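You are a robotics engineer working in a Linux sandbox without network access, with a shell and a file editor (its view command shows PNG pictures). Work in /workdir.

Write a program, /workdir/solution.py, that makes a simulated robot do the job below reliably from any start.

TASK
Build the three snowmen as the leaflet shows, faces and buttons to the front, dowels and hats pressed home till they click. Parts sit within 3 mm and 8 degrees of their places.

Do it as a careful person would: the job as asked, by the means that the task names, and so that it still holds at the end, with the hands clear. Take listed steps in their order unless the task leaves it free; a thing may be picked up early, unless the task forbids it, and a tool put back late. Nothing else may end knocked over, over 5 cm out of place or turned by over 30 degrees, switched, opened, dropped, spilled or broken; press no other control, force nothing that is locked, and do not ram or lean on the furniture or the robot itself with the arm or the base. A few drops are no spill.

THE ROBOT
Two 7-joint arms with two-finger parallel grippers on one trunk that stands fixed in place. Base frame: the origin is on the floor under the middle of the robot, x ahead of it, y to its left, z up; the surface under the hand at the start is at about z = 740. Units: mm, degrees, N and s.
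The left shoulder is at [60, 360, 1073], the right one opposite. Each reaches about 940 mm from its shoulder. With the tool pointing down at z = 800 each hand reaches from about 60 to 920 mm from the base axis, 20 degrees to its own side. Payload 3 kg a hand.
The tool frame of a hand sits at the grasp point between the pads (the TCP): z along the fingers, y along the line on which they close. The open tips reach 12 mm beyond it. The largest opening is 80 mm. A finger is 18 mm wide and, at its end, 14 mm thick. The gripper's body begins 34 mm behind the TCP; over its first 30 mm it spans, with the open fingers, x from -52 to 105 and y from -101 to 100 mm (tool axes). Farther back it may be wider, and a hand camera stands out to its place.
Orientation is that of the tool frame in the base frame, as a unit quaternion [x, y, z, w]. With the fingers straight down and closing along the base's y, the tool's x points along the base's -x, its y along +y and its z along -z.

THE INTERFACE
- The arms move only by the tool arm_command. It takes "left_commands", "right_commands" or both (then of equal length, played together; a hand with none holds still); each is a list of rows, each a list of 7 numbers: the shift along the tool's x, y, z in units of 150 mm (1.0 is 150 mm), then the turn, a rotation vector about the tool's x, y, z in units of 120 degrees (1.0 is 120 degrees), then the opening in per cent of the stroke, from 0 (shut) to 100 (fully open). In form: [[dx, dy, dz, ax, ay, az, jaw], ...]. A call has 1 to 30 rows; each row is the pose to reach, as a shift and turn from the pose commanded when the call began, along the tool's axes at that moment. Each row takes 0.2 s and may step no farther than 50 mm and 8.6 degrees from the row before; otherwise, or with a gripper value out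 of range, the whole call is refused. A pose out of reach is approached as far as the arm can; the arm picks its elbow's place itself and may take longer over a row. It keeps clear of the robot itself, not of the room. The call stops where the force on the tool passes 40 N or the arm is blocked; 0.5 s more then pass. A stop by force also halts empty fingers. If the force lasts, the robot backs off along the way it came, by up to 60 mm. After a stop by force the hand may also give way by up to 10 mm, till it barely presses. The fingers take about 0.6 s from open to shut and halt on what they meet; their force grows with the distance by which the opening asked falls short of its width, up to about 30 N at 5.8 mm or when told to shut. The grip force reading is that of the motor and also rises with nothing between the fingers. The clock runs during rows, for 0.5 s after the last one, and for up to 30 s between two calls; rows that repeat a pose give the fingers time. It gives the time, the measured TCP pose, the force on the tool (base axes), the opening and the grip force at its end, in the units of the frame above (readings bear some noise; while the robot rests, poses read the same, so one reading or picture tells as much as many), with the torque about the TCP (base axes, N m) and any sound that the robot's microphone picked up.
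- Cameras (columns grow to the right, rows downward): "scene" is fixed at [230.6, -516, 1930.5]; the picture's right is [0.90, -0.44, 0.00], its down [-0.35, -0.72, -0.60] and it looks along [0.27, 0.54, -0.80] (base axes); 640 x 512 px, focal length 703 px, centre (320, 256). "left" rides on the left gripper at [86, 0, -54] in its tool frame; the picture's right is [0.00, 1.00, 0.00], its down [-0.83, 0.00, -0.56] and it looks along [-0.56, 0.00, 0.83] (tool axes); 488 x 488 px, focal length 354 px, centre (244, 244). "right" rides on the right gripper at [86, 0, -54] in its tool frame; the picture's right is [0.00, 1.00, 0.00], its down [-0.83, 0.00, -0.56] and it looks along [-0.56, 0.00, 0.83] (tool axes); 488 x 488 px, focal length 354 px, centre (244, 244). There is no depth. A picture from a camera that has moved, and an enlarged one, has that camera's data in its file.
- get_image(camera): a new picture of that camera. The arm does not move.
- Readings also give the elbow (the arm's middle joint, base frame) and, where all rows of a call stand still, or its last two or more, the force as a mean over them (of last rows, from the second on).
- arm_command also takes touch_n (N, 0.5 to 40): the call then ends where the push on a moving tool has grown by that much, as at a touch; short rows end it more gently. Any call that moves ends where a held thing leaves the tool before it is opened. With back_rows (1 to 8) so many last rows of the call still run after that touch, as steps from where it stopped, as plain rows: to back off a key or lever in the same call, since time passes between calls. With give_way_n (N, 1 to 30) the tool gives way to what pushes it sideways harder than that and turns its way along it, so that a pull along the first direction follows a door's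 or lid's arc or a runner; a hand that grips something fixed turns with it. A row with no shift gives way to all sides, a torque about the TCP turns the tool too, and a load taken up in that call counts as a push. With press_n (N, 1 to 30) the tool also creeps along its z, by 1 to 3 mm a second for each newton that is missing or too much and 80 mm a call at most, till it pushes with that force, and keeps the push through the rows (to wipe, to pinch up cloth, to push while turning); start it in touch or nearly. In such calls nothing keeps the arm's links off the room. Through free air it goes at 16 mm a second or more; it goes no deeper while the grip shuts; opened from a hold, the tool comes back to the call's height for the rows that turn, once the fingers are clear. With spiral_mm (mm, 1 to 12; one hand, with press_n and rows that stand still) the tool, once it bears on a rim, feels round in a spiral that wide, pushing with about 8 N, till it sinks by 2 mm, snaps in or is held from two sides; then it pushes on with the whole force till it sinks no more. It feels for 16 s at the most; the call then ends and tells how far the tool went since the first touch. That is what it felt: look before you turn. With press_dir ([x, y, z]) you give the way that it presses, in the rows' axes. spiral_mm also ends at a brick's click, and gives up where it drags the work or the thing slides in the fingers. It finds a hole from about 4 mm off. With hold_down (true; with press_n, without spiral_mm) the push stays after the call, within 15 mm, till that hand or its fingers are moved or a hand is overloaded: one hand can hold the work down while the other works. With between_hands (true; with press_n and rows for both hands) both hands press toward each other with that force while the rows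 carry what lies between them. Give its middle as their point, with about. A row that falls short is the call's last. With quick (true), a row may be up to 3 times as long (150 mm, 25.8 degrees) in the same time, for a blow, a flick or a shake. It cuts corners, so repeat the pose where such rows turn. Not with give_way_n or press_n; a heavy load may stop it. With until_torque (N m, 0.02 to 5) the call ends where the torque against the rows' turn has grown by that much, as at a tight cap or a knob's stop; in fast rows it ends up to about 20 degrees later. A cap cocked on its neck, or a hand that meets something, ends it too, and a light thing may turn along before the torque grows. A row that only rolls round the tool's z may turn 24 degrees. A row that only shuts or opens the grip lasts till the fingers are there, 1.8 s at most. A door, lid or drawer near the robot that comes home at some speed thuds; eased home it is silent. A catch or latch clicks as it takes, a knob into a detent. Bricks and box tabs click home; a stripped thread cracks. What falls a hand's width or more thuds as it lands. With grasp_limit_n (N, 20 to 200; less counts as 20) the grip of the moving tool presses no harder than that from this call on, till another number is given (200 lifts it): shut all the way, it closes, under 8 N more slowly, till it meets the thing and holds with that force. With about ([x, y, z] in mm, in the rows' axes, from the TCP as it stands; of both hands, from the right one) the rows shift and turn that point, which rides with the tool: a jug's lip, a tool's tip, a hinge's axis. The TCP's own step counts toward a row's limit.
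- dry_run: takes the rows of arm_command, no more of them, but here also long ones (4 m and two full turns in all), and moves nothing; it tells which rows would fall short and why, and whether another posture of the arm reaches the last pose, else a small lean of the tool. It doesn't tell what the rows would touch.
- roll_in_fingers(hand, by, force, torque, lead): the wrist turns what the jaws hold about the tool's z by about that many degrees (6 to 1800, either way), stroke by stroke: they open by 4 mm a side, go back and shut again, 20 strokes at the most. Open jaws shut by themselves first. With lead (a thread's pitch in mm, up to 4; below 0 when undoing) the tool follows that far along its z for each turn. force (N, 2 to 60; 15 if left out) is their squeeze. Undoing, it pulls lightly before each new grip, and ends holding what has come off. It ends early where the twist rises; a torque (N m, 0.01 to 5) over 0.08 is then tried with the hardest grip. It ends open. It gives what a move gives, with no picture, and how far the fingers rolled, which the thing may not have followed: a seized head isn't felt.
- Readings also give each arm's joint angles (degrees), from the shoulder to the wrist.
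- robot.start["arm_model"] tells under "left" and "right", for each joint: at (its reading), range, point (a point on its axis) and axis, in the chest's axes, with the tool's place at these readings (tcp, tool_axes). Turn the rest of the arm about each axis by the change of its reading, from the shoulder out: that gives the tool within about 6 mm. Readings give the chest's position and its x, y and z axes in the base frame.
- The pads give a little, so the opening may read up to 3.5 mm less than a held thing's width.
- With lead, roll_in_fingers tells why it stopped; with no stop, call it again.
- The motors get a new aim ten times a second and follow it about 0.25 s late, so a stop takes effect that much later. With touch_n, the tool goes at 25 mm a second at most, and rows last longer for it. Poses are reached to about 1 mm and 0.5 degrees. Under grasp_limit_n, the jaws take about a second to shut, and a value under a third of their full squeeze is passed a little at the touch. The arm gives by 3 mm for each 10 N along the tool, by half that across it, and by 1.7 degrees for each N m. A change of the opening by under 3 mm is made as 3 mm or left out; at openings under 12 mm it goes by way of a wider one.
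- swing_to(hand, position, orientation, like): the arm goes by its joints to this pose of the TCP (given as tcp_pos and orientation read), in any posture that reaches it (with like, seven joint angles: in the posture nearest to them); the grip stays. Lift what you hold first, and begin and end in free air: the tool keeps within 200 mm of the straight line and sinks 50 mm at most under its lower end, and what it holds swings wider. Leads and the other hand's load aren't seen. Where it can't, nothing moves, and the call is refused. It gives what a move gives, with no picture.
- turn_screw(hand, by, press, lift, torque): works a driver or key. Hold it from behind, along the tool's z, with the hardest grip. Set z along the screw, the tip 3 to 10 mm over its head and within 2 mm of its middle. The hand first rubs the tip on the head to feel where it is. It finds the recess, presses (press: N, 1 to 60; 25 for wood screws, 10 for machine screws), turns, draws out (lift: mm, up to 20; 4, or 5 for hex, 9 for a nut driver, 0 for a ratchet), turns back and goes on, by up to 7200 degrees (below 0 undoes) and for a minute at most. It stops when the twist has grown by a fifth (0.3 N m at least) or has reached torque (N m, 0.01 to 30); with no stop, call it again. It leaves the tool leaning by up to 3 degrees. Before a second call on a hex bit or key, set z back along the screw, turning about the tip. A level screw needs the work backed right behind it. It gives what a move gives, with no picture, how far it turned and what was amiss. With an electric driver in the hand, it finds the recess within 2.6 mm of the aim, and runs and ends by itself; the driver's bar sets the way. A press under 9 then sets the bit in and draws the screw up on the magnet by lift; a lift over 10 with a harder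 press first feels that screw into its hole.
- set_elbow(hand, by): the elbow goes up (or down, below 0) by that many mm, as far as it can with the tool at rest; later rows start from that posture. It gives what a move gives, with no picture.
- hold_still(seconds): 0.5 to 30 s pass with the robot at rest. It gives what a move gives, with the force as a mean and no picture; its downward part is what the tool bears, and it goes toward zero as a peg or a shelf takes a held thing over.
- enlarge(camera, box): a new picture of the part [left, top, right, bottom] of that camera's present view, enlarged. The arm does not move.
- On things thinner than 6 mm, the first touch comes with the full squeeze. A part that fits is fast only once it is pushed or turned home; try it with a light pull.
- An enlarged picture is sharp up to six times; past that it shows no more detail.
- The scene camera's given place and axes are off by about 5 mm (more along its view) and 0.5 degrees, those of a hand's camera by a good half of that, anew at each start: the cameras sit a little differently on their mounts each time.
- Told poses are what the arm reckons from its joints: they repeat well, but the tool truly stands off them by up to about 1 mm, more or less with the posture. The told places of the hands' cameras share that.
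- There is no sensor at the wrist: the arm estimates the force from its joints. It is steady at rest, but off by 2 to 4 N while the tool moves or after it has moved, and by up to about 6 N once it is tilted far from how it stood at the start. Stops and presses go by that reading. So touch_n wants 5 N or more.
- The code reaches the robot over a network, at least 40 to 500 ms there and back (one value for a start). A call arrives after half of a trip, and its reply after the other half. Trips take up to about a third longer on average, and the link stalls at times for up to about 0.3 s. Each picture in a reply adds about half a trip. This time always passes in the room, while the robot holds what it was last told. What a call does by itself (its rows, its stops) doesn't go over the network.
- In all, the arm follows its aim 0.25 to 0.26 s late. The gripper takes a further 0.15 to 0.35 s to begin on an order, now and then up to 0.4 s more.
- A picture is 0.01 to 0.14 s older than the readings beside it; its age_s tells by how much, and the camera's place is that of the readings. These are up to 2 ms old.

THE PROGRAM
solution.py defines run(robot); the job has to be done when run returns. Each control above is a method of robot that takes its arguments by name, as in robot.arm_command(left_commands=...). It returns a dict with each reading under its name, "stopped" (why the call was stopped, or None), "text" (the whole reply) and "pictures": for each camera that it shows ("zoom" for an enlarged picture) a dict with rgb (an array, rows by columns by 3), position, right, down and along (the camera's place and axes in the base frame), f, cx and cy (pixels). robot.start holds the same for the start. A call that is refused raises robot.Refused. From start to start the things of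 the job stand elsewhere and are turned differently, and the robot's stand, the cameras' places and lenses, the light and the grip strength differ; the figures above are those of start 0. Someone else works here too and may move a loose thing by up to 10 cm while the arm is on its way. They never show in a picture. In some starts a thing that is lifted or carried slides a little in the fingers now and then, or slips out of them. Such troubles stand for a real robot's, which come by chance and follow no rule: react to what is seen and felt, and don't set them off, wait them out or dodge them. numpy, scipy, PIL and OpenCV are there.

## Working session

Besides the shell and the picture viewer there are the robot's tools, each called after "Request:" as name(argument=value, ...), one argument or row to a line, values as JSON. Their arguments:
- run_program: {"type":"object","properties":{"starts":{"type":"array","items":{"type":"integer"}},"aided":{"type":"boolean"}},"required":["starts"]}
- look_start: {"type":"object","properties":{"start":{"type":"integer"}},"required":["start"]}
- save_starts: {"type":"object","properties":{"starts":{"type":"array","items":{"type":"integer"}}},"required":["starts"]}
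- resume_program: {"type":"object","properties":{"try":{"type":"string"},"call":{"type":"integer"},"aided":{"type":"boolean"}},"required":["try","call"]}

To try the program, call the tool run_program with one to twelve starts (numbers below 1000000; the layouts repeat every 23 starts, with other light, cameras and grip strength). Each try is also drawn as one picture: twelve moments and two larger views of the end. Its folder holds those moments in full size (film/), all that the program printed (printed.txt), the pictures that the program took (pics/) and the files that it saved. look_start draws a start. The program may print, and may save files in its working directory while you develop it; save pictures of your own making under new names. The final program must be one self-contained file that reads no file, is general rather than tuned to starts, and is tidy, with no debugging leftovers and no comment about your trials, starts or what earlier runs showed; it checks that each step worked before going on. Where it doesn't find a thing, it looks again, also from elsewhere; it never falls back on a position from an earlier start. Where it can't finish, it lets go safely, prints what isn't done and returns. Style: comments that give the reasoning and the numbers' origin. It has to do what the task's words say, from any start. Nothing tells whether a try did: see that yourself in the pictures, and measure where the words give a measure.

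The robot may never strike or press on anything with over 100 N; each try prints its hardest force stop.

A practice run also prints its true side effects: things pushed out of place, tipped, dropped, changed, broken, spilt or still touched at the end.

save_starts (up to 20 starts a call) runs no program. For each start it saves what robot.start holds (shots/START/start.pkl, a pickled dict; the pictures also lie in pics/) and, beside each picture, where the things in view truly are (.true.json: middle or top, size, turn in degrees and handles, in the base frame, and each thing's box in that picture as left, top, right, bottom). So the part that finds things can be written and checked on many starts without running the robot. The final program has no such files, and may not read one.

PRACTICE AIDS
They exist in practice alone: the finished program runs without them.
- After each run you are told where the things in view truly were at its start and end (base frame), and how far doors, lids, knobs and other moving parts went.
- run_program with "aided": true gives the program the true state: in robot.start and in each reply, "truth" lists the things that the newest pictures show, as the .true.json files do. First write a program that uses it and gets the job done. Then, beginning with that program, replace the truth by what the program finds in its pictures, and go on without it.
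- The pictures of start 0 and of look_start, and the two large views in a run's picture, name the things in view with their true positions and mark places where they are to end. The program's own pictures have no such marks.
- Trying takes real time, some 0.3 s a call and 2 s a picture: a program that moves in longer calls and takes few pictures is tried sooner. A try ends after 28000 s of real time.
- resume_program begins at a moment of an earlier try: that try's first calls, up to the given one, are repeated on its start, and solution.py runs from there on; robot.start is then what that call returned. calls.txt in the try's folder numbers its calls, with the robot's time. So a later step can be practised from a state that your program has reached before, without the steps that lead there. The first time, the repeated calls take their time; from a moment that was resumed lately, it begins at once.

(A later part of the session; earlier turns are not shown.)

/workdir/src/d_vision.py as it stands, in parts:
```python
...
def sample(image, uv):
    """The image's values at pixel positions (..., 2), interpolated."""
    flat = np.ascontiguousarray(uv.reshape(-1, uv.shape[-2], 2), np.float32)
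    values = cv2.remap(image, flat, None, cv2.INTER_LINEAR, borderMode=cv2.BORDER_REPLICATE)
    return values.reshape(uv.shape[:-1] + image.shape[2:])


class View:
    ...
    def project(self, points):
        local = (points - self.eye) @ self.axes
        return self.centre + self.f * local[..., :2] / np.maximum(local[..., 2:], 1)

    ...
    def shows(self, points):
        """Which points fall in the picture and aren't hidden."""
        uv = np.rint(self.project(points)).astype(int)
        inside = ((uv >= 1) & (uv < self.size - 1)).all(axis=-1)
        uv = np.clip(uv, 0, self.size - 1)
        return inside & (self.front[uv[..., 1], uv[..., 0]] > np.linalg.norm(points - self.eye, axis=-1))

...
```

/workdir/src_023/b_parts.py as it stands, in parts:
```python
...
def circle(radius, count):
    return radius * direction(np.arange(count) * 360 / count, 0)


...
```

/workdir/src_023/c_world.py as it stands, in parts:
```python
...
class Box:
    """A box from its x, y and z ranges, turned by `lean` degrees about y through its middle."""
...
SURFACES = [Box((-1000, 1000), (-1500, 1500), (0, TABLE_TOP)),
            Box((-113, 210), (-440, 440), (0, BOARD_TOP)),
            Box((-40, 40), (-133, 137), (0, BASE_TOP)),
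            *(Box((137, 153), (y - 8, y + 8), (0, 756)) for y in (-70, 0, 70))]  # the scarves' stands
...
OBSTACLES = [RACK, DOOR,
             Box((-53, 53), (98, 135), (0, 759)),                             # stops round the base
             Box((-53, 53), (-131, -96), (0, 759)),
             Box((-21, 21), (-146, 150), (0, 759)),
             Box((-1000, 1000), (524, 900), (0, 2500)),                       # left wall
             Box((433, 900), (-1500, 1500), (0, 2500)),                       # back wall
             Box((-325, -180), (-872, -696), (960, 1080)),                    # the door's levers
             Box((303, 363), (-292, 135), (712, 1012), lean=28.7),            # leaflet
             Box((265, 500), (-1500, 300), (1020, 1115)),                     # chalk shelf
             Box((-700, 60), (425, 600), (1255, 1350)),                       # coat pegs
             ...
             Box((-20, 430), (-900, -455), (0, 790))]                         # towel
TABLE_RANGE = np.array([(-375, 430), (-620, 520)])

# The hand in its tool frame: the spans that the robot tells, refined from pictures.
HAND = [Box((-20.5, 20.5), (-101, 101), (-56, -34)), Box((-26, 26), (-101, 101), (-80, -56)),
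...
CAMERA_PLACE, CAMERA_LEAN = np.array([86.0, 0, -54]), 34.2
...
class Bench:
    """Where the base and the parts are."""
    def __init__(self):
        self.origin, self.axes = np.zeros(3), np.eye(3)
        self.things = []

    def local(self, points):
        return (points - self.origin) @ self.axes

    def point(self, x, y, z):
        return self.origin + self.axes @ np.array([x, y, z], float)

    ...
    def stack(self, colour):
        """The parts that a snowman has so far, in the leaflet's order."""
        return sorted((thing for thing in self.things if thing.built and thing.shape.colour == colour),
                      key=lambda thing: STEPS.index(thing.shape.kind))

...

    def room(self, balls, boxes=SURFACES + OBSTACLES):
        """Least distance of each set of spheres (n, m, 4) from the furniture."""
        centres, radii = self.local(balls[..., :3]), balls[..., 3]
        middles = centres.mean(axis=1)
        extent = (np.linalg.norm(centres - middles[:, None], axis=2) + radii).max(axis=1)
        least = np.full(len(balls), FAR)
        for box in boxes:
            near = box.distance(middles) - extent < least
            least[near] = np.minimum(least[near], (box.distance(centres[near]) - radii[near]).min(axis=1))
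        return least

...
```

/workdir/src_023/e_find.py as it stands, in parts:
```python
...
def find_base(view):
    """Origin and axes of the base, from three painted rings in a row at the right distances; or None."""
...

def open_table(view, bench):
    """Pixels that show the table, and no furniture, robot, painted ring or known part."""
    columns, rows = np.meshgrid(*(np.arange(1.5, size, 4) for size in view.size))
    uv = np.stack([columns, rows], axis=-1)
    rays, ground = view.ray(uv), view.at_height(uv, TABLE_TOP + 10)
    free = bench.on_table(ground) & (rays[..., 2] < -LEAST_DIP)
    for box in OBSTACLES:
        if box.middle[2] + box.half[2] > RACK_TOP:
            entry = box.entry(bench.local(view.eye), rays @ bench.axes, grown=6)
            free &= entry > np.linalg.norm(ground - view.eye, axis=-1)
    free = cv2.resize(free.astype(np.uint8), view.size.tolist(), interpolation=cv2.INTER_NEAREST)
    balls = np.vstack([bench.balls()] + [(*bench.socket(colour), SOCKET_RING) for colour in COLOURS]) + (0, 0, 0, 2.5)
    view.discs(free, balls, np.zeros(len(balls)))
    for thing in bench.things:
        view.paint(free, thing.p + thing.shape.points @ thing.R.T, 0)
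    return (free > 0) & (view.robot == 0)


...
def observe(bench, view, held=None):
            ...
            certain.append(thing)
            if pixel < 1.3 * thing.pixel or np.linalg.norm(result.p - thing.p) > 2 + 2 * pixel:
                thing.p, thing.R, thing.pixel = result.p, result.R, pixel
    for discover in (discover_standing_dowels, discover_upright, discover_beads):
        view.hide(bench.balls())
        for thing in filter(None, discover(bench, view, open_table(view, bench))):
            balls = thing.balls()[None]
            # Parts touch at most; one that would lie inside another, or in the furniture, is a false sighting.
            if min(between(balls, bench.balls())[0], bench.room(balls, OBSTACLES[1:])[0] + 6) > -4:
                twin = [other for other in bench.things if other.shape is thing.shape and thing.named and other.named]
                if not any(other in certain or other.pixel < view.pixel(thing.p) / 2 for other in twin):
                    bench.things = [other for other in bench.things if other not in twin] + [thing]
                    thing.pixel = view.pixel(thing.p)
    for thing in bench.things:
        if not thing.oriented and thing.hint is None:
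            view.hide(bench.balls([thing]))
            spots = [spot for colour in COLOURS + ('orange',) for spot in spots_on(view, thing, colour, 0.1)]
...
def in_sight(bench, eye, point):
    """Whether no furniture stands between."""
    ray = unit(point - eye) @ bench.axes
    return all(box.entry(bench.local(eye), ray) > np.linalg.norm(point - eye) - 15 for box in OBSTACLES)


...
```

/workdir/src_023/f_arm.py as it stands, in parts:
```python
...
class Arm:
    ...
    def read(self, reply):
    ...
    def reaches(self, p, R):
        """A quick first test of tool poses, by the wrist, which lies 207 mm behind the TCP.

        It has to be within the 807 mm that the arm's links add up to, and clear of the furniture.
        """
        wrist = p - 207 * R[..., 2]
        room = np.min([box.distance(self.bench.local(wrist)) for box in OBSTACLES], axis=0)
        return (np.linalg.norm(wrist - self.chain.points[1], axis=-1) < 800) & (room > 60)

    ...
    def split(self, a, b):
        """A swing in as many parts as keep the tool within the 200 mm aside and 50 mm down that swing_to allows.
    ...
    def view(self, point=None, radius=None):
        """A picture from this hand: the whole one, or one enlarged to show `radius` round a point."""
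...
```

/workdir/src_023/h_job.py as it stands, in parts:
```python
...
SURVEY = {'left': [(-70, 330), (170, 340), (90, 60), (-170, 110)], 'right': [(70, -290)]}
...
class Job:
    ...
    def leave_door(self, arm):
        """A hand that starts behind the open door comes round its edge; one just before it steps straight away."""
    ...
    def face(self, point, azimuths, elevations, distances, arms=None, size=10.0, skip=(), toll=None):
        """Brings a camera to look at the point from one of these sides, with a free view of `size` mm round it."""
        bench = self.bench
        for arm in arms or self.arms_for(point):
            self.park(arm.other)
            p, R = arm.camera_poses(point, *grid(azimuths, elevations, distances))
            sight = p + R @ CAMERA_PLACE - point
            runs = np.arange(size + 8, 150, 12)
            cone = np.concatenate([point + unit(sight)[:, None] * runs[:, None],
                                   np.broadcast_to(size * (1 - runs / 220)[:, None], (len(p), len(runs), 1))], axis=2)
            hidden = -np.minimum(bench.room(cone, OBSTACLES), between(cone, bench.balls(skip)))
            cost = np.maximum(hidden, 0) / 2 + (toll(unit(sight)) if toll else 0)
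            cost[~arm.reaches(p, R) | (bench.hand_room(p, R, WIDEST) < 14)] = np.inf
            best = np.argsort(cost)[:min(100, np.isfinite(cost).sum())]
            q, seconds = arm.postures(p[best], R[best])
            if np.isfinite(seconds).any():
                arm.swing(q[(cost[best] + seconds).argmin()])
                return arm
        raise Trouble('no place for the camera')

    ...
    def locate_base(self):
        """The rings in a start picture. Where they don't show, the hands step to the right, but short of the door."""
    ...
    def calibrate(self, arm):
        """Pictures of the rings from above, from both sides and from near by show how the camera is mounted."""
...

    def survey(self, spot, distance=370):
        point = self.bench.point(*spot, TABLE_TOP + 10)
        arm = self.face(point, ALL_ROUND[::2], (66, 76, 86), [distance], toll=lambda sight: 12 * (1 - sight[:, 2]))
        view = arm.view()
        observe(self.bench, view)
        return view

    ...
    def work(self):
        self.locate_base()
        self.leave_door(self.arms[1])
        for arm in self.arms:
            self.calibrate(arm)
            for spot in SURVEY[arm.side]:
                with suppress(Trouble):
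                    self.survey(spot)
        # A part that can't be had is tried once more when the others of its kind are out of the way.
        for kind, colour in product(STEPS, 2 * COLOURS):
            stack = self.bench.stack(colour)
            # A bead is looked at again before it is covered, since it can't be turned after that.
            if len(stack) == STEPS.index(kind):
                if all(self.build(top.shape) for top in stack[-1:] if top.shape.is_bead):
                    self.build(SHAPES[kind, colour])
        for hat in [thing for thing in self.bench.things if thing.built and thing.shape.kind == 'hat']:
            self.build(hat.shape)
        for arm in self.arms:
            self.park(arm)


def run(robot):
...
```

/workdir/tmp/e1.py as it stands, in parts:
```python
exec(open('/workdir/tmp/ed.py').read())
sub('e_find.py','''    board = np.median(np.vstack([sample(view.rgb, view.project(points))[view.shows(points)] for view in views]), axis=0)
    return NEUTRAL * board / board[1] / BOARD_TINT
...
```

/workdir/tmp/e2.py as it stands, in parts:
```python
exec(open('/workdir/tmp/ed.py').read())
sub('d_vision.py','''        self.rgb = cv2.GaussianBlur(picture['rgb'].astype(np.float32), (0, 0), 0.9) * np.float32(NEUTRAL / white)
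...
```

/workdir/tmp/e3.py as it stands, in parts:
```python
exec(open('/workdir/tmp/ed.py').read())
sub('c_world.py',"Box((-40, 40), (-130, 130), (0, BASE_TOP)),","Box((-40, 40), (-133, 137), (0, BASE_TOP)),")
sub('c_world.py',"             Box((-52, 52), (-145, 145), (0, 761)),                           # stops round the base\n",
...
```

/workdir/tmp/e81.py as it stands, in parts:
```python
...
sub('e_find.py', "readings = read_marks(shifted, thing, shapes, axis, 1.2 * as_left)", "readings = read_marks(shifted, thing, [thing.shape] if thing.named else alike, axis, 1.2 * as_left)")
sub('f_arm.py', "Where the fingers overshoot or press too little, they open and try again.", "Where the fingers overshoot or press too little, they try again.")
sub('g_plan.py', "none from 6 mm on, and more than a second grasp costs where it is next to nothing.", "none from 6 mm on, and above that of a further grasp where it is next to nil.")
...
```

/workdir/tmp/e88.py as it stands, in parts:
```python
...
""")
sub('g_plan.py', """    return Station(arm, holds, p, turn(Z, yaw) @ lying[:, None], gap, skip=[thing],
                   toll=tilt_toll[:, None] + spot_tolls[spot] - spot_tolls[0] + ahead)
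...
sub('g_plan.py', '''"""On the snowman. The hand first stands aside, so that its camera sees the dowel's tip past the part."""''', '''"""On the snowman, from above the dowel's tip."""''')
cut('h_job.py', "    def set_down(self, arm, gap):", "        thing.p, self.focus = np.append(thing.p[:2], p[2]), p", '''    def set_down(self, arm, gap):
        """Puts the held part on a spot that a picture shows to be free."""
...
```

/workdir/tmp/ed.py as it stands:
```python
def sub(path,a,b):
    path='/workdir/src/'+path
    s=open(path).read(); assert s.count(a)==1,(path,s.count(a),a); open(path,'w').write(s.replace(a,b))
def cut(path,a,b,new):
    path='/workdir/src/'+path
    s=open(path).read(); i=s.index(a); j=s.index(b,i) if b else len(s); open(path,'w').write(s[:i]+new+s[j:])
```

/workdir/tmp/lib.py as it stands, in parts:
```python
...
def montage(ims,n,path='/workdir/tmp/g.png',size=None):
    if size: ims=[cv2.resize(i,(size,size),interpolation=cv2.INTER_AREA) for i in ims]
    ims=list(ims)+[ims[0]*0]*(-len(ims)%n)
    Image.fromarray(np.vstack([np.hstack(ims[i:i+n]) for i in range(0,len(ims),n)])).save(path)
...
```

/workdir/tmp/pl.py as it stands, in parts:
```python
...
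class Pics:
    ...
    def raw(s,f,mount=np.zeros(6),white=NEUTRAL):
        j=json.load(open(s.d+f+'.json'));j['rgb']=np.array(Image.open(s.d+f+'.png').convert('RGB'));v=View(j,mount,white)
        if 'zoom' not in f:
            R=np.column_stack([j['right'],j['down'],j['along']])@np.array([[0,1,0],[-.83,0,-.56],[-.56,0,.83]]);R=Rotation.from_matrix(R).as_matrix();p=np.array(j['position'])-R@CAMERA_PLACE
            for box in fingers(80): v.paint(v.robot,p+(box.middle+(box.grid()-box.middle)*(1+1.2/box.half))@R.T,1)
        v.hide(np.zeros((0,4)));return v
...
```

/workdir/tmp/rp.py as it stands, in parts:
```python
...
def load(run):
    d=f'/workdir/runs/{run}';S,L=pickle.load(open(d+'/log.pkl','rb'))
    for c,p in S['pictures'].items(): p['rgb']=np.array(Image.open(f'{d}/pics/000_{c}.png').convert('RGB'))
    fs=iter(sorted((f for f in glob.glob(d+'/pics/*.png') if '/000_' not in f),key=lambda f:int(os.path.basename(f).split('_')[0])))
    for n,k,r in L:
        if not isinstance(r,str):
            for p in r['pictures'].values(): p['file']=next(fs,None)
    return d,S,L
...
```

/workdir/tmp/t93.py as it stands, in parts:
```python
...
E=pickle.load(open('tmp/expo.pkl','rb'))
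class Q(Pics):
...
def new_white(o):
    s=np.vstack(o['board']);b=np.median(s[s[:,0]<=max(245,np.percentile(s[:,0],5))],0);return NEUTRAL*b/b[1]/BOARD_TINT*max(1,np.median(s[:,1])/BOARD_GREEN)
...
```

```bash
cd /workdir; cat > tmp/e24.py <<'EOF'
exec(open('/workdir/tmp/ed.py').read())
sub('c_world.py',"""             Box((303, 363), (-292, 135), (712, 1012), lean=28.7),            # leaflet
""","")
sub('c_world.py',"""TABLE_RANGE = np.array([(-375, 430), (-620, 520)])
""","""TABLE_RANGE = np.array([(-375, 430), (-620, 520)])
LEAFLET_WIDTH = 420.0
""")
sub('c_world.py',"""        self.things = []

    def local""","""        self.things = []
        # The leaflet leans behind the board. Till its edge has been seen, its box is 60 mm too wide on each side.
        self.leaflet = Box((303, 363), (-350, 190), (712, 1012), lean=28.7)
        self.obstacles = OBSTACLES + [self.leaflet]

    def local""")
sub('c_world.py',"def room(self, balls, boxes=SURFACES + OBSTACLES):","def room(self, balls, boxes=None):")
sub('c_world.py',"""        for box in boxes:
            near =""","""        for box in boxes or SURFACES + self.obstacles:
            near =""")
sub('e_find.py',"    for box in OBSTACLES:\n","    for box in bench.obstacles:\n")
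sub('e_find.py',"OBSTACLES[1:]","bench.obstacles[1:]")
sub('e_find.py',"for box in OBSTACLES)","for box in bench.obstacles)")
sub('f_arm.py',"for box in OBSTACLES]","for box in self.bench.obstacles]")
sub('g_plan.py',"for box in OBSTACLES]","for box in bench.obstacles]")
sub('h_job.py',"bench.room(cone, OBSTACLES)","bench.room(cone, bench.obstacles)")
sub('e_find.py',"""def open_table(view, bench):""",'''def leaflet_edge(view, bench):
    """How far left of the base's middle the leaflet ends, or None. It is sought above any bead, 40 to 90 mm up."""
    box, along = bench.leaflet, np.arange(50, 230.0)
    y, z = np.meshgrid(along - box.middle[1], np.arange(40, 100, 10) - box.half[2])
    on_face = box.middle + np.stack([0 * y - box.half[0], y, z], axis=-1) @ box.axes.T
    points = bench.origin + on_face @ bench.axes.T
    # Paper has over half as much blue as red, even in the wood's reflected light; the table behind it has not.
    red, _, blue = np.moveaxis(sample(view.rgb, view.project(points)), 2, 0)
    paper = np.mean(blue > 0.55 * red, axis=0)
    edge = np.cumsum(paper - 0.5).argmax()
    clear = 10 < edge < len(along) - 10 and paper[edge - 10:edge].mean() - paper[edge:edge + 10].mean() > 0.6
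    return along[edge] if clear and view.shows(points).all() else None


def open_table(view, bench):''')
EOF
python3 tmp/e24.py; head -12 tmp/lib.py
cat > tmp/t101.py <<'EOF'
exec(open('/workdir/tmp/t93.py').read().split("def one")[0])
def one(run):
    P=Q(run);b=P.bench;out=[]
    box=b.leaflet
    y,z=np.meshgrid(np.array([50,230.])-box.middle[1],np.array([40,90])-box.half[2])
    pts=b.origin+(box.middle+np.stack([0*y-box.half[0],y,z],-1)@box.axes.T)@b.axes.T
    for f in P.fs:
        if 'left' not in f or f.startswith('00'): continue
        j=json.load(open(P.d+f+'.json'));eye=np.array(j['position']);e=b.local(eye)
        if e[1]>100 or e[0]>200 or e[2]<900 or np.linalg.norm(eye-pts[0,0])>480: continue
        A=np.column_stack([j['right'],j['down'],j['along']]);l=(pts-eye)@A
        if (l[...,2]<10).any() or (np.abs(l[...,:2]/l[...,2:])*j['f']>240).any(): continue
        v=P.raw(f,E[run]['left']['mount'],new_white(E[run]['left']))
        if not v.shows(pts).all(): continue
        c=sample(v.rgb,v.project(pts))
        out.append((f,np.round(e).tolist(),leaflet_edge(v,b),np.round(c[0,:,2]/c[0,:,0],2).tolist()))
        if len(out)>=3: break
    return int(run.split('start')[1])%23,run,out
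if __name__=='__main__':
    with Pool(2) as p: res=p.map(one,[r for r in E if E[r]])
    for l,r,o in sorted(res,key=lambda r:r[0]):
        if o: print(l,r,[(x[0],x[2] and float(x[2]),x[3]) for x in o])
EOF
time python3 tmp/t101.py
```

```text
import pickle,json,sys,time,glob
for _f in sorted(glob.glob('/workdir/src/*.py')): exec(compile(open(_f).read(),_f,'exec'))
from PIL import Image
np.set_printoptions(suppress=True,precision=2,linewidth=200)
def overlay(view,items,rgb=None):
    im=np.clip(view.rgb if rgb is None else rgb,0,255).astype(np.uint8).copy()
    for pieces,p,R in items:
        for m,P,N in view.outline(pieces,p,R):
            for u in view.project(P): cv2.circle(im,tuple(np.rint(u*8).astype(int)),7,(255,0,255),-1,cv2.LINE_AA,3)
    return im
def montage(ims,n,path='/workdir/tmp/g.png',size=None):
    if size: ims=[cv2.resize(i,(size,size),interpolation=cv2.INTER_AREA) for i in ims]
1 018_start70 [('744_left', 136.0, [0.8999999761581421, 0.4300000071525574]), ('792_left', 139.0, [0.8999999761581421, 1.149999976158142])]
2 027_start94 [('194_left', 136.0, [0.9399999976158142, 0.44999998807907104])]
2 018_start71 [('188_left', 135.0, [0.9399999976158142, 0.4399999976158142]), ('564_left', 134.0, [0.9100000262260437, 0.4399999976158142])]
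2 017_start48 [('302_left', 136.0, [0.8999999761581421, 0.4399999976158142]), ('753_left', None, [1.0199999809265137, 0.9700000286102295])]
3 030_start118 [('204_left', 136.0, [0.9300000071525574, 0.44999998807907104])]
4 030_start119 [('253_left', 122.0, [0.9700000286102295, 0.4699999988079071])]
4 017_start50 [('404_left', 123.0, [0.9200000166893005, 0.4399999976158142])]
5 030_start120 [('192_left', 111.0, [0.8299999833106995, 0.4300000071525574]), ('688_left', 110.0, [0.8199999928474426, 0.44999998807907104])]
5 026_start74 [('579_left', None, [1.0199999809265137, 0.9700000286102295])]
5 017_start51 [('190_left', 117.0, [0.9399999976158142, 0.41999998688697815])]
6 030_start121 [('906_left', 135.0, [0.8799999952316284, 0.4300000071525574])]
6 018_start75 [('228_left', 140.0, [0.8999999761581421, 0.4300000071525574])]
7 031_start122 [('512_left', None, [0.9800000190734863, 0.9599999785423279]), ('605_left', 134.0, [0.8899999856948853, 0.4300000071525574])]
7 018_start76 [('232_left', 135.0, [0.8999999761581421, 0.4300000071525574])]
7 017_start53 [('240_left', 136.0, [0.8999999761581421, 0.4300000071525574]), ('626_left', None, [0.8899999856948853, 1.7400000095367432])]
7 015_start30 [('680_left', None, [1.0099999904632568, 0.949999988079071]), ('766_left', None, [0.8799999952316284, 0.4399999976158142])]
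8 030_start100 [('252_left', 132.0, [0.9200000166893005, 0.46000000834465027])]
9 031_start124 [('663_left', 114.0, [0.949999988079071, 0.46000000834465027])]
9 017_start55 [('913_left', 111.0, [0.9200000166893005, 0.4399999976158142])]
10 031_start125 [('172_left', 148.0, [0.8600000143051147, 0.46000000834465027]), ('607_left', None, [0.9399999976158142, 1.0199999809265137])]
10 026_start79 [('543_left', None, [1.0399999618530273, 1.0])]
10 017_start56 [('633_left', None, [1.0099999904632568, 0.9700000286102295])]
11 018_start80 [('542_left', None, [1.0299999713897705, 0.9599999785423279])]
11 015_start34 [('807_left', None, [1.0399999618530273, 1.0199999809265137])]
12 028_start104 [('167_left', 134.0, [0.9300000071525574, 0.4399999976158142])]
12 026_start81 [('795_left', 136.0, [0.8899999856948853, 0.44999998807907104])]
13 031_start128 [('460_left', None, [1.0399999618530273, 0.9900000095367432])]
13 028_start105 [('449_left', None, [0.9399999976158142, 0.9399999976158142])]
13 026_start82 [('185_left', 137.0, [0.9200000166893005, 0.44999998807907104])]
13 015_start36 [('180_left', 135.0, [0.9399999976158142, 0.46000000834465027]), ('451_left', None, [0.9399999976158142, 1.0299999713897705])]
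14 026_start83 [('234_left', 137.0, [0.9300000071525574, 0.44999998807907104])]
14 015_start37 [('176_left', 136.0, [0.8999999761581421, 0.46000000834465027])]
15 031_start130 [('276_left', 107.0, [0.7900000214576721, 0.4399999976158142]), ('642_left', None, [0.8199999928474426, 0.49000000953674316])]
15 030_start107 [('535_left', None, [0.8799999952316284, 0.44999998807907104])]
15 026_start84 [('561_left', None, [0.8500000238418579, 0.44999998807907104])]
15 015_start38 [('510_left', None, [0.8199999928474426, 0.44999998807907104])]
16 031_start131 [('271_left', 128.0, [0.9200000166893005, 0.44999998807907104])]
16 028_start108 [('272_left', 129.0, [0.9100000262260437, 0.4300000071525574])]
16 026_start85 [('393_left', 131.0, [0.9100000262260437, 0.4000000059604645])]
18 031_start133 [('729_left', 133.0, [0.8899999856948853, 0.4399999976158142])]
18 027_start87 [('509_left', None, [1.0399999618530273, 0.9399999976158142])]
19 028_start111 [('382_left', 134.0, [0.9200000166893005, 0.41999998688697815])]
20 028_start112 [('586_left', None, [1.0499999523162842, 0.8600000143051147])]
20 027_start89 [('540_left', None, [1.0099999904632568, 0.9900000095367432])]
20 017_start66 [('684_left', None, [1.0199999809265137, 1.0])]
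21 030_start113 [('210_left', 133.0, [0.9100000262260437, 0.46000000834465027])]
22 030_start114 [('223_left', None, [0.9200000166893005, 0.4300000071525574])]
22 027_start91 [('687_left', None, [0.8899999856948853, 0.5899999737739563])]
real	0m7.679s
user	0m9.234s
sys	0m1.225s
```

```bash
cd /workdir; cat > tmp/t102.py <<'EOF'
exec(open('/workdir/tmp/t93.py').read().split("def one")[0])
ims=[]
for run,f in [('030_start114','223_left'),('027_start91','687_left'),('031_start130','276_left'),('030_start107','535_left'),('017_start51','190_left'),('015_start30','766_left')]:
    P=Q(run);b=P.bench;v=P.raw(f,E[run]['left']['mount'],new_white(E[run]['left']));box=b.leaflet
    y,z=np.meshgrid(np.arange(50,231,20.)-box.middle[1],np.array([0,40,90,200,300])-box.half[2])
    pts=b.origin+(box.middle+np.stack([0*y-box.half[0],y,z],-1)@box.axes.T)@b.axes.T
    im=np.clip(v.rgb,0,255).astype(np.uint8).copy()
    for u in v.project(pts).reshape(-1,2): cv2.circle(im,tuple(np.rint(u).astype(int).tolist()),2,(255,0,255),-1)
    cv2.putText(im,str(np.round(b.local(v.eye))),(5,20),0,.6,(255,255,0),1)
    ims.append(im)
montage(ims,3)
EOF
python3 tmp/t102.py
```

```text
(no output)
```

View /workdir/tmp/g.png

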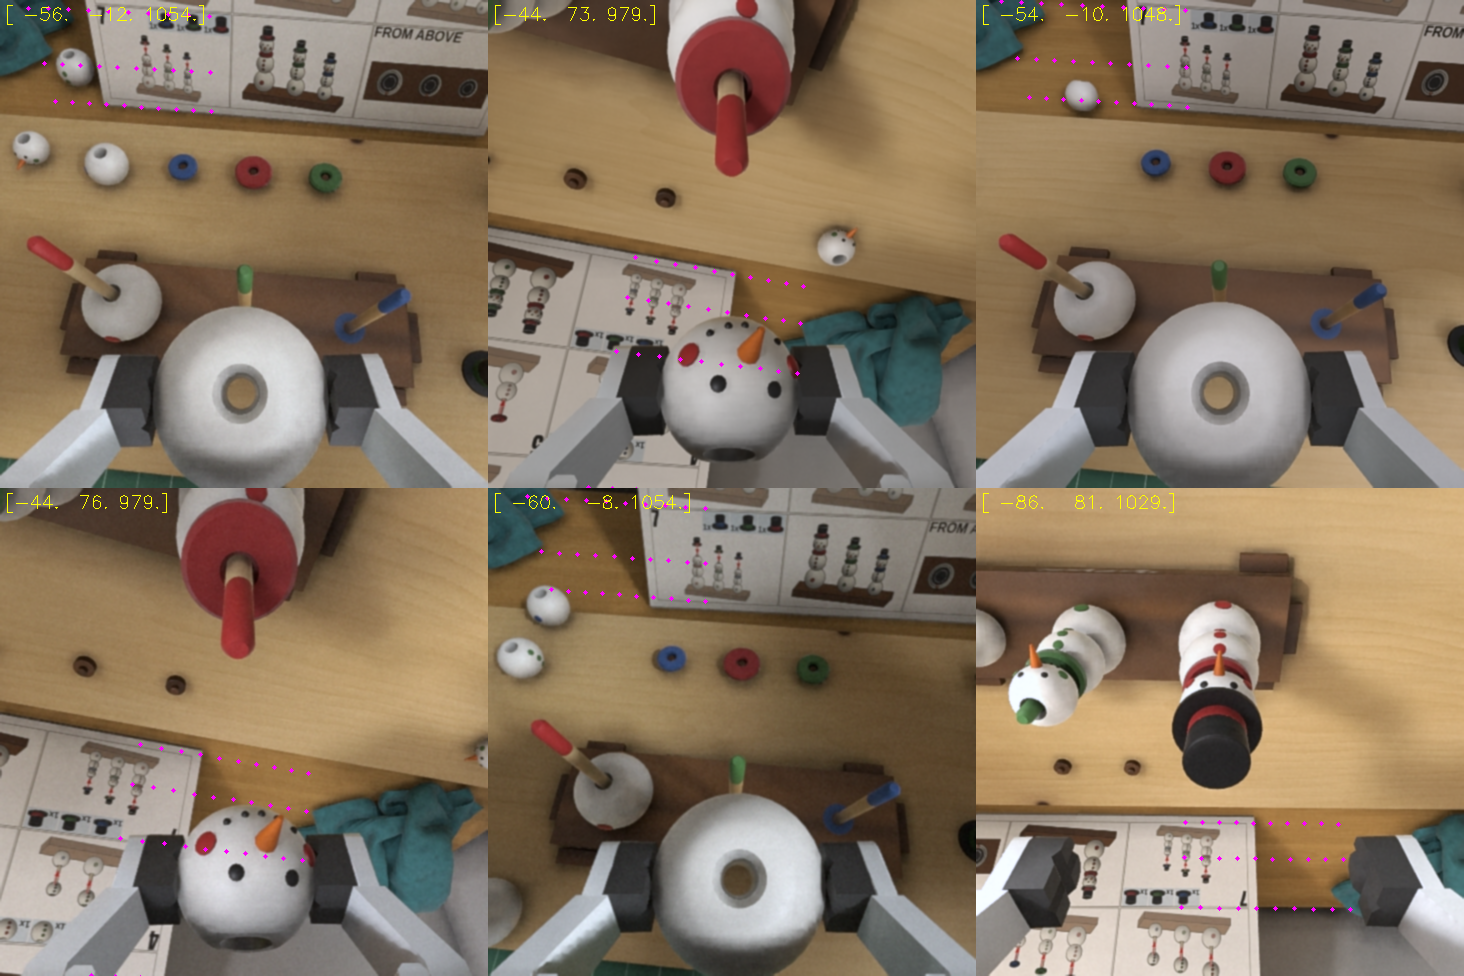

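```bash
cd /workdir; cat > tmp/e24b.py <<'EOF'
exec(open('/workdir/tmp/ed.py').read())
cut('e_find.py',"def leaflet_edge(view, bench):","def open_table",'''def leaflet_edge(view, bench):
    """How far left of the base's middle the leaflet's foot gives way to 5 mm of bare table; None if that is hidden."""
    box, along = bench.leaflet, np.arange(60, 200.0)
    y, z = np.meshgrid(along - box.middle[1], np.arange(4, 36, 4) - box.half[2])
    on_face = box.middle + np.stack([0 * y - box.half[0], y, z], axis=-1) @ box.axes.T
    points = bench.origin + on_face @ bench.axes.T
    # Blue is 0.45 of red on the table, and over 0.8 of it on the paper, even in the wood's reflected light.
    red, _, blue = np.moveaxis(sample(view.rgb, view.project(points)), 2, 0)
    bare = np.convolve(np.mean(blue < 0.62 * red, axis=0) > 0.7, np.ones(5), 'valid') == 5
    edge = bare.argmax()
    return along[edge] if edge and view.shows(points[:, :edge + 5]).all() else None


''')
EOF
python3 tmp/e24b.py
cat > tmp/t101.py <<'EOF'
exec(open('/workdir/tmp/t93.py').read().split("def one")[0])
def one(run):
    P=Q(run);b=P.bench;out=[]
    for f in [f for f in P.fs if 'left' in f and not f.startswith('00')][:4]:
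        v=P.raw(f,E[run]['left']['mount'],new_white(E[run]['left']))
        e=leaflet_edge(v,b)
        if e: out.append((int(b.local(v.eye)[1]),int(e)))
    return int(run.split('start')[1])%23,run,out
if __name__=='__main__':
    with Pool(2) as p: res=p.map(one,[r for r in E if E[r]])
    for l in range(23):
        print(l,[o for ll,r,o in res if ll==l])
EOF
time python3 tmp/t101.py
```

```text
0 [[(60, 136)], [(84, 137)], [(82, 136)], [(83, 136)]]
1 [[(53, 133)], [(53, 134)], [(58, 137)], [(59, 135)]]
2 [[(49, 136)], [(41, 137)], [(62, 135)], [(48, 137)]]
3 [[(82, 135)], [(413, 150), (76, 134)], [(86, 138)]]
4 [[(102, 123)], [(106, 122)], [(103, 121)], [(106, 124)]]
5 [[(58, 111)], [(62, 116)], [(56, 115)]]
6 [[(66, 136)], [(62, 134)], [(61, 138)], [(62, 137)]]
7 [[(59, 136)], [(61, 134)], [(62, 135)], [(56, 134)], [(60, 132)]]
8 [[(413, 150), (79, 135)], [(413, 148), (78, 132)], [(414, 150), (80, 136)], [(419, 146), (82, 130)]]
9 [[(104, 114)], [(103, 117)], [(105, 114)], [(105, 114)], [(103, 111)]]
10 [[(34, 149)], [(34, 155)], [(33, 151)], [(34, 151)]]
11 [[(79, 117)], [(81, 117)], [(84, 119)], [(81, 120)], [(80, 117)]]
12 [[(58, 136)], [(56, 134)], [(61, 137)], [(58, 135)]]
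13 [[], [(98, 132)], [], []]
14 [[(60, 135)], [(61, 138)], [(63, 136)], [(59, 137)], [(61, 135)]]
15 [[(80, 107)], [(82, 112)], [(85, 111)], [(80, 110)]]
16 [[(58, 131)], [(56, 131)], [(57, 132)], [(63, 134)]]
17 [[], [(99, 123)], [(102, 125)], [(101, 125)]]
18 [[(80, 134)], [(83, 134)], [(82, 136)], [(85, 135)], [(82, 137)]]
19 [[], [], [(55, 132)]]
20 [[(85, 138)], [(80, 138)], [(62, 136)]]
21 [[(80, 134)], [(79, 133)], [(81, 132)]]
22 [[], []]
real	0m8.820s
user	0m15.605s
sys	0m0.309s
```

```bash
cd /workdir; cat > tmp/e24c.py <<'EOF'
exec(open('/workdir/tmp/ed.py').read())
sub('c_world.py',"LEAFLET_WIDTH = 420.0\n","LEAFLET_WIDTH = 427.0       # with 5 mm to spare on each side\n")
sub('h_job.py',"""    def survey(self, spot, distance=370):""",'''    def locate_leaflet(self, arm):
        """The leaflet may stand some cm to either side, and beads may lie close beside its left edge."""
        bench = self.bench
        for azimuth in 10, 30, -10:
            with suppress(Trouble):
                self.face(bench.point(240, 130, 760), [azimuth - 5, azimuth + 5], (55, 62), [330], [arm])
                edge = leaflet_edge(arm.view(), bench)
                if edge:
                    bench.leaflet.middle[1], bench.leaflet.half[1] = edge - LEAFLET_WIDTH / 2, LEAFLET_WIDTH / 2
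                    return

    def survey(self, spot, distance=370):''')
sub('h_job.py',"""            self.calibrate(arm)
            for spot""","""            self.calibrate(arm)
            if arm.side == 'left':
                self.locate_leaflet(arm)
            for spot""")
EOF
python3 tmp/e24c.py
cat > exp/leaf.py <<'EOF'


def run(robot):
    job = Job(robot)
    job.locate_base()
    job.leave_door(job.arms[1])
    arm = job.arms[0]
    job.calibrate(arm)
    job.locate_leaflet(arm)
    b = job.bench.leaflet
    print('edge', b.middle[1] + b.half[1], 'eye', np.round(job.bench.local(arm.p + arm.R @ CAMERA_PLACE)))
    for spot in SURVEY['left']:
        job.survey(spot)
    print([np.round(job.bench.local(t.p)[:2]).tolist() for t in job.bench.things if t.shape.is_bead])
EOF
cat src/*.py exp/leaf.py > solution.py; python3 tmp/chk.py
```

```text
unused: [] ['misses', 'clearness', 'fitted']
```

Request:
run_program(
  starts=[1057,130,13,1039,10,12],
)

```text
start 1057: the program ran to its end; ended at 29 s after 24 calls; force stops 0; side effects: none; picture: runs/033_start1057/film.png
truly, at the start (base frame, mm): red buttoned ball middle [756.0, 693.0, 765.0], turned 153.0 degrees; red buttoned belly middle [419.0, 359.0, 760.0], turned -165.0 degrees; red scarf ring middle [745.0, 226.0, 760.0], turned -90.0 degrees; red cheeked head middle [634.0, 684.0, 756.0], turned 2.0 degrees; green buttoned ball middle [592.0, 434.0, 770.0], turned -84.0 degrees; green buttoned belly middle [871.0, 441.0, 757.0], turned 76.0 degrees; green scarf ring middle [745.0, 156.0, 760.0], turned -90.0 degrees; green cheeked head middle [747.0, 451.0, 763.0], turned -104.0 degrees; blue buttoned ball middle [737.0, 368.0, 767.0], turned -147.0 degrees; blue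 buttoned belly middle [783.0, 543.0, 764.0], turned 128.0 degrees; blue scarf ring middle [745.0, 296.0, 760.0], turned -90.0 degrees; blue cheeked head middle [502.0, 549.0, 761.0], turned 63.0 degrees; red tipped dowel middle [745.0, -94.0, 830.0], turned -90.0 degrees; red banded hat middle [615.0, -134.0, 762.0], turned -90.0 degrees; green tipped dowel middle [745.0, -154.0, 822.0], turned -90.0 degrees; green banded hat middle [577.0, 26.0, 761.0], turned 105.0 degrees
truly, at the end (base frame, mm): red buttoned ball middle [756.0, 693.0, 765.0], turned 153.0 degrees; red buttoned belly middle [419.0, 359.0, 760.0], turned -165.0 degrees; red cheeked head middle [634.0, 684.0, 756.0], turned 2.0 degrees; green buttoned ball middle [592.0, 434.0, 770.0], turned -84.0 degrees; green buttoned belly middle [871.0, 441.0, 757.0], turned 76.0 degrees; green scarf ring middle [745.0, 156.0, 760.0], turned -90.0 degrees; green cheeked head middle [747.0, 451.0, 763.0], turned -104.0 degrees; blue buttoned ball middle [737.0, 368.0, 767.0], turned -147.0 degrees; blue buttoned belly middle [783.0, 543.0, 764.0], turned 128.0 degrees; blue cheeked head middle [502.0, 549.0, 761.0], turned 63.0 degrees; red tipped dowel middle [745.0, -94.0, 830.0], turned -90.0 degrees; red banded hat middle [615.0, -134.0, 762.0], turned -90.0 degrees; green tipped dowel middle [745.0, -154.0, 822.0], turned -90.0 degrees; green banded hat middle [577.0, 26.0, 761.0], turned 105.0 degrees; blue tipped dowel middle [745.0, -34.0, 814.0], turned -90.0 degrees; blue banded hat middle [615.0, -59.0, 759.0], turned -90.0 degrees
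edge 180.0 eye [  57.   81. 1030.]
[[-8.0, 210.0], [-180.0, 134.0], [156.0, 469.0], [152.0, 226.0], [-104.0, 329.0], [33.0, 464.0], [137.0, 144.0], [184.0, 319.0], [271.0, 217.0]]

start 130: the program ran to its end; ended at 38 s after 22 calls; force stops 0; side effects: none; picture: runs/033_start130/film.png
truly, at the start (base frame, mm): red buttoned ball middle [660.0, 506.0, 774.0], turned -52.0 degrees; red buttoned belly middle [553.0, 418.0, 769.0], turned -21.0 degrees; red scarf ring middle [745.0, 126.0, 760.0], turned -90.0 degrees; red cheeked head middle [705.0, 591.0, 756.0], turned -23.0 degrees; green buttoned ball middle [405.0, 497.0, 761.0], turned 48.0 degrees; green buttoned belly middle [611.0, 602.0, 757.0], turned 116.0 degrees; green scarf ring middle [745.0, 56.0, 760.0], turned -90.0 degrees; green cheeked head middle [743.0, 494.0, 763.0], turned 39.0 degrees; blue buttoned ball middle [711.0, 412.0, 767.0], turned 60.0 degrees; blue buttoned belly middle [828.0, 290.0, 756.0], turned 156.0 degrees; blue scarf ring middle [745.0, 196.0, 760.0], turned -90.0 degrees; blue cheeked head middle [572.0, 526.0, 761.0], turned -117.0 degrees; red tipped dowel middle [745.0, -194.0, 830.0], turned -90.0 degrees; red banded hat middle [601.0, -241.0, 762.0], turned 22.0 degrees; green tipped dowel middle [745.0, -254.0, 822.0], turned -90.0 degrees; green banded hat middle [595.0, -84.0, 761.0], turned -90.0 degrees
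truly, at the end (base frame, mm): red buttoned ball middle [660.0, 506.0, 774.0], turned -52.0 degrees; red buttoned belly middle [553.0, 418.0, 769.0], turned -21.0 degrees; red cheeked head middle [705.0, 591.0, 756.0], turned -23.0 degrees; green buttoned ball middle [405.0, 497.0, 761.0], turned 48.0 degrees; green buttoned belly middle [611.0, 602.0, 757.0], turned 116.0 degrees; green scarf ring middle [745.0, 56.0, 760.0], turned -90.0 degrees; green cheeked head middle [743.0, 494.0, 763.0], turned 39.0 degrees; blue buttoned ball middle [711.0, 412.0, 767.0], turned 60.0 degrees; blue buttoned belly middle [828.0, 290.0, 756.0], turned 156.0 degrees; blue scarf ring middle [745.0, 196.0, 760.0], turned -90.0 degrees; blue cheeked head middle [572.0, 526.0, 761.0], turned -117.0 degrees; red tipped dowel middle [745.0, -194.0, 830.0], turned -90.0 degrees; red banded hat middle [601.0, -241.0, 762.0], turned 22.0 degrees; green tipped dowel middle [745.0, -254.0, 822.0], turned -90.0 degrees; green banded hat middle [595.0, -84.0, 761.0], turned -90.0 degrees; blue tipped dowel middle [745.0, -134.0, 814.0], turned -90.0 degrees
edge 109.0 eye [  52.  114. 1030.]
[[62.0, 382.0], [-195.0, 372.0], [-47.0, 293.0], [111.0, 287.0], [13.0, 478.0], [141.0, 374.0], [-21.0, 400.0], [109.0, 472.0], [229.0, 166.0]]

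start 13: the program ran to its end; ended at 30 s after 22 calls; force stops 0; side effects: none; picture: runs/033_start13/film.png
truly, at the start (base frame, mm): red buttoned ball middle [710.0, 557.0, 774.0], turned -26.0 degrees; red buttoned belly middle [398.0, 323.0, 760.0], turned -125.0 degrees; red scarf ring middle [795.0, 126.0, 760.0], turned -90.0 degrees; red cheeked head middle [796.0, 417.0, 765.0], turned -50.0 degrees; green buttoned ball middle [559.0, 198.0, 770.0], turned -109.0 degrees; green buttoned belly middle [804.0, 544.0, 766.0], turned -82.0 degrees; green scarf ring middle [795.0, 56.0, 760.0], turned -90.0 degrees; green cheeked head middle [881.0, 334.0, 753.0], turned 81.0 degrees; blue buttoned ball middle [765.0, 332.0, 767.0], turned 33.0 degrees; blue buttoned belly middle [661.0, 417.0, 764.0], turned 153.0 degrees; blue scarf ring middle [795.0, 196.0, 760.0], turned -90.0 degrees; blue cheeked head middle [567.0, 494.0, 761.0], turned -25.0 degrees; red tipped dowel middle [795.0, -194.0, 830.0], turned -90.0 degrees; red banded hat middle [652.0, -232.0, 762.0], turned -36.0 degrees; green tipped dowel middle [795.0, -254.0, 822.0], turned -90.0 degrees; green banded hat middle [645.0, -84.0, 761.0], turned -90.0 degrees
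truly, at the end (base frame, mm): red buttoned ball middle [710.0, 557.0, 774.0], turned -26.0 degrees; red buttoned belly middle [398.0, 323.0, 760.0], turned -125.0 degrees; red cheeked head middle [796.0, 417.0, 765.0], turned -50.0 degrees; green buttoned ball middle [559.0, 198.0, 770.0], turned -109.0 degrees; green buttoned belly middle [804.0, 544.0, 766.0], turned -82.0 degrees; green scarf ring middle [795.0, 56.0, 760.0], turned -90.0 degrees; blue buttoned belly middle [661.0, 417.0, 764.0], turned 153.0 degrees; blue cheeked head middle [567.0, 494.0, 761.0], turned -25.0 degrees; red tipped dowel middle [795.0, -194.0, 830.0], turned -90.0 degrees; red banded hat middle [652.0, -232.0, 762.0], turned -36.0 degrees; green tipped dowel middle [795.0, -254.0, 822.0], turned -90.0 degrees; green banded hat middle [645.0, -84.0, 761.0], turned -90.0 degrees; blue tipped dowel middle [795.0, -134.0, 814.0], turned -90.0 degrees; blue banded hat middle [665.0, -159.0, 759.0], turned -90.0 degrees; plinth middle [650.0, 126.0, 759.0], turned -90.0 degrees; bead board middle [695.0, 126.0, 756.0], turned -90.0 degrees
edge 134.0 eye [  51.  113. 1030.]
[[-252.0, 198.0], [60.0, 433.0], [154.0, 420.0], [150.0, 297.0], [115.0, 207.0], [11.0, 292.0], [-81.0, 375.0], [229.0, 207.0], [-91.0, 73.0]]

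start 1039: the program ran to its end; ended at 40 s after 27 calls; force stops 0; side effects: none; picture: runs/033_start1039/film.png
truly, at the start (base frame, mm): red buttoned ball middle [744.0, 545.0, 774.0], turned 101.0 degrees; red buttoned belly middle [615.0, 438.0, 769.0], turned -17.0 degrees; red scarf ring middle [795.0, 126.0, 760.0], turned -90.0 degrees; red cheeked head middle [782.0, 344.0, 765.0], turned 105.0 degrees; green buttoned ball middle [539.0, 503.0, 770.0], turned 137.0 degrees; green buttoned belly middle [826.0, 513.0, 766.0], turned 160.0 degrees; green scarf ring middle [795.0, 56.0, 760.0], turned -90.0 degrees; green cheeked head middle [693.0, 350.0, 763.0], turned 62.0 degrees; blue buttoned ball middle [884.0, 348.0, 758.0], turned -75.0 degrees; blue buttoned belly middle [710.0, 421.0, 764.0], turned -52.0 degrees; blue scarf ring middle [795.0, 196.0, 760.0], turned -90.0 degrees; blue cheeked head middle [581.0, 367.0, 761.0], turned -168.0 degrees; red tipped dowel middle [795.0, -194.0, 830.0], turned -90.0 degrees; red banded hat middle [665.0, -234.0, 762.0], turned -90.0 degrees; green tipped dowel middle [795.0, -254.0, 822.0], turned -90.0 degrees; green banded hat middle [645.0, -84.0, 761.0], turned -90.0 degrees
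truly, at the end (base frame, mm): red buttoned ball middle [744.0, 545.0, 774.0], turned 101.0 degrees; red buttoned belly middle [615.0, 438.0, 769.0], turned -17.0 degrees; red scarf ring middle [795.0, 126.0, 760.0], turned -90.0 degrees; red cheeked head middle [782.0, 344.0, 765.0], turned 105.0 degrees; green buttoned ball middle [539.0, 503.0, 770.0], turned 137.0 degrees; green scarf ring middle [795.0, 56.0, 760.0], turned -90.0 degrees; green cheeked head middle [693.0, 350.0, 763.0], turned 62.0 degrees; blue buttoned ball middle [884.0, 348.0, 758.0], turned -75.0 degrees; blue buttoned belly middle [710.0, 421.0, 764.0], turned -52.0 degrees; blue scarf ring middle [795.0, 196.0, 760.0], turned -90.0 degrees; blue cheeked head middle [581.0, 367.0, 761.0], turned -168.0 degrees; red tipped dowel middle [795.0, -194.0, 830.0], turned -90.0 degrees; red banded hat middle [665.0, -234.0, 762.0], turned -90.0 degrees; green tipped dowel middle [795.0, -254.0, 822.0], turned -90.0 degrees; green banded hat middle [645.0, -84.0, 761.0], turned -90.0 degrees; blue tipped dowel middle [795.0, -134.0, 814.0], turned -90.0 degrees
edge 122.0 eye [  52.  114. 1030.]
[[94.0, 420.0], [-112.0, 378.0], [-36.0, 314.0], [127.0, 216.0], [38.0, 226.0], [-68.0, 237.0], [60.0, 294.0], [176.0, 389.0], [235.0, 222.0]]

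start 10: the program ran to its end; ended at 40 s after 26 calls; force stops 0; side effects: none; picture: runs/033_start10/film.png
truly, at the start (base frame, mm): red buttoned ball middle [717.0, 504.0, 774.0], turned -3.0 degrees; red buttoned belly middle [550.0, 362.0, 769.0], turned 102.0 degrees; red scarf ring middle [795.0, 176.0, 760.0], turned -90.0 degrees; red cheeked head middle [829.0, 648.0, 756.0], turned 72.0 degrees; green buttoned ball middle [546.0, 231.0, 770.0], turned -9.0 degrees; green buttoned belly middle [810.0, 525.0, 766.0], turned 38.0 degrees; green scarf ring middle [795.0, 106.0, 760.0], turned -90.0 degrees; green cheeked head middle [735.0, 393.0, 763.0], turned 20.0 degrees; blue buttoned ball middle [800.0, 386.0, 767.0], turned -136.0 degrees; blue buttoned belly middle [675.0, 647.0, 755.0], turned 5.0 degrees; blue scarf ring middle [795.0, 246.0, 760.0], turned -90.0 degrees; blue cheeked head middle [658.0, 361.0, 761.0], turned 170.0 degrees; red tipped dowel middle [795.0, -144.0, 830.0], turned -90.0 degrees; red banded hat middle [665.0, -184.0, 762.0], turned -90.0 degrees; green tipped dowel middle [795.0, -204.0, 822.0], turned -90.0 degrees; green banded hat middle [645.0, -56.0, 761.0], turned 151.0 degrees
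truly, at the end (base frame, mm): red buttoned ball middle [717.0, 504.0, 774.0], turned -3.0 degrees; red buttoned belly middle [550.0, 362.0, 769.0], turned 102.0 degrees; red scarf ring middle [795.0, 176.0, 760.0], turned -90.0 degrees; red cheeked head middle [829.0, 648.0, 756.0], turned 72.0 degrees; green buttoned ball middle [546.0, 231.0, 770.0], turned -9.0 degrees; green buttoned belly middle [810.0, 525.0, 766.0], turned 38.0 degrees; green scarf ring middle [795.0, 106.0, 760.0], turned -90.0 degrees; blue buttoned belly middle [675.0, 647.0, 755.0], turned 5.0 degrees; blue scarf ring middle [795.0, 246.0, 760.0], turned -90.0 degrees; blue cheeked head middle [658.0, 361.0, 761.0], turned 170.0 degrees; red tipped dowel middle [795.0, -144.0, 830.0], turned -90.0 degrees; red banded hat middle [665.0, -184.0, 762.0], turned -90.0 degrees; green tipped dowel middle [795.0, -204.0, 822.0], turned -90.0 degrees; green banded hat middle [645.0, -56.0, 761.0], turned 151.0 degrees; blue tipped dowel middle [795.0, -84.0, 814.0], turned -90.0 degrees; blue banded hat middle [665.0, -109.0, 759.0], turned -90.0 degrees
edge 154.0 eye [  58.   80. 1030.]
[[66.0, 329.0], [-101.0, 187.0], [158.0, 350.0], [149.0, 212.0], [172.0, 476.0], [82.0, 224.0], [6.0, 181.0], [23.0, 472.0], [-105.0, 56.0]]

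start 12: the program ran to its end; ended at 28 s after 22 calls; force stops 0; side effects: none; picture: runs/033_start12/film.png
truly, at the start (base frame, mm): red buttoned ball middle [699.0, 557.0, 774.0], turned 63.0 degrees; red buttoned belly middle [551.0, 261.0, 769.0], turned -95.0 degrees; red scarf ring middle [795.0, 126.0, 760.0], turned -90.0 degrees; red cheeked head middle [804.0, 630.0, 755.0], turned 71.0 degrees; green buttoned ball middle [613.0, 466.0, 770.0], turned -50.0 degrees; green buttoned belly middle [799.0, 486.0, 766.0], turned -98.0 degrees; green scarf ring middle [795.0, 56.0, 760.0], turned -90.0 degrees; green cheeked head middle [846.0, 299.0, 763.0], turned 127.0 degrees; blue buttoned ball middle [783.0, 275.0, 767.0], turned 7.0 degrees; blue buttoned belly middle [686.0, 435.0, 764.0], turned -5.0 degrees; blue scarf ring middle [795.0, 196.0, 760.0], turned -90.0 degrees; blue cheeked head middle [573.0, 328.0, 761.0], turned -52.0 degrees; red tipped dowel middle [795.0, -194.0, 830.0], turned -90.0 degrees; red banded hat middle [665.0, -234.0, 762.0], turned -90.0 degrees; green tipped dowel middle [795.0, -254.0, 822.0], turned -90.0 degrees; green banded hat middle [645.0, -84.0, 761.0], turned -90.0 degrees
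truly, at the end (base frame, mm): red buttoned ball middle [699.0, 557.0, 774.0], turned 63.0 degrees; red buttoned belly middle [551.0, 261.0, 769.0], turned -95.0 degrees; red scarf ring middle [795.0, 126.0, 760.0], turned -90.0 degrees; red cheeked head middle [804.0, 630.0, 755.0], turned 71.0 degrees; green buttoned ball middle [613.0, 466.0, 770.0], turned -50.0 degrees; green buttoned belly middle [799.0, 486.0, 766.0], turned -98.0 degrees; green scarf ring middle [795.0, 56.0, 760.0], turned -90.0 degrees; blue buttoned belly middle [686.0, 435.0, 764.0], turned -5.0 degrees; blue cheeked head middle [573.0, 328.0, 761.0], turned -52.0 degrees; red tipped dowel middle [795.0, -194.0, 830.0], turned -90.0 degrees; red banded hat middle [665.0, -234.0, 762.0], turned -90.0 degrees; green tipped dowel middle [795.0, -254.0, 822.0], turned -90.0 degrees; green banded hat middle [645.0, -84.0, 761.0], turned -90.0 degrees; blue tipped dowel middle [795.0, -134.0, 814.0], turned -90.0 degrees; blue banded hat middle [665.0, -159.0, 759.0], turned -90.0 degrees; plinth middle [650.0, 126.0, 759.0], turned -90.0 degrees
edge 133.0 eye [  52.  112. 1031.]
[[49.0, 432.0], [-37.0, 342.0], [-101.0, 136.0], [36.0, 311.0], [149.0, 361.0], [-75.0, 206.0], [133.0, 149.0], [192.0, 170.0], [158.0, 504.0]]
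```

```bash
cd /workdir; cat > tmp/t103.py <<'EOF'
exec(open('/workdir/tmp/pl.py').read())
ims=[]
for run,edge in [('033_start1057',180),('033_start130',109),('033_start10',154)]:
    P=Pics.__new__(Pics);P.d='/workdir/runs/%s/pics/'%run
    P.fs=sorted((f[:-4] for f in os.listdir(P.d) if f.endswith('.png')),key=lambda f:int(f.split('_')[0]))
    b=P.bench=Bench();z=[f for f in P.fs if 'zoom' in f]
    b.origin,b.axes=find_base(P.raw(z[0]));vs=[P.raw(f) for f in z];m,b.origin,b.axes=calibrate(vs,b)
    f=[f for f in P.fs if 'left' in f and not f.startswith('00')][0];v=P.raw(f,m);box=b.leaflet
    y,z=np.meshgrid(np.arange(edge,-200,-20.)-box.middle[1],np.arange(-5,300,20)-box.half[2])
    pts=b.origin+(box.middle+np.stack([0*y-box.half[0],y,z],-1)@box.axes.T)@b.axes.T
    im=np.clip(v.rgb,0,255).astype(np.uint8).copy()
    for u in v.project(pts).reshape(-1,2): cv2.circle(im,tuple(np.rint(u).astype(int).tolist()),1,(255,0,255),-1)
    ims.append(cv2.resize(im,(640,640)))
montage(ims,3)
EOF
python3 tmp/t103.py
```

```text
(no output)
```

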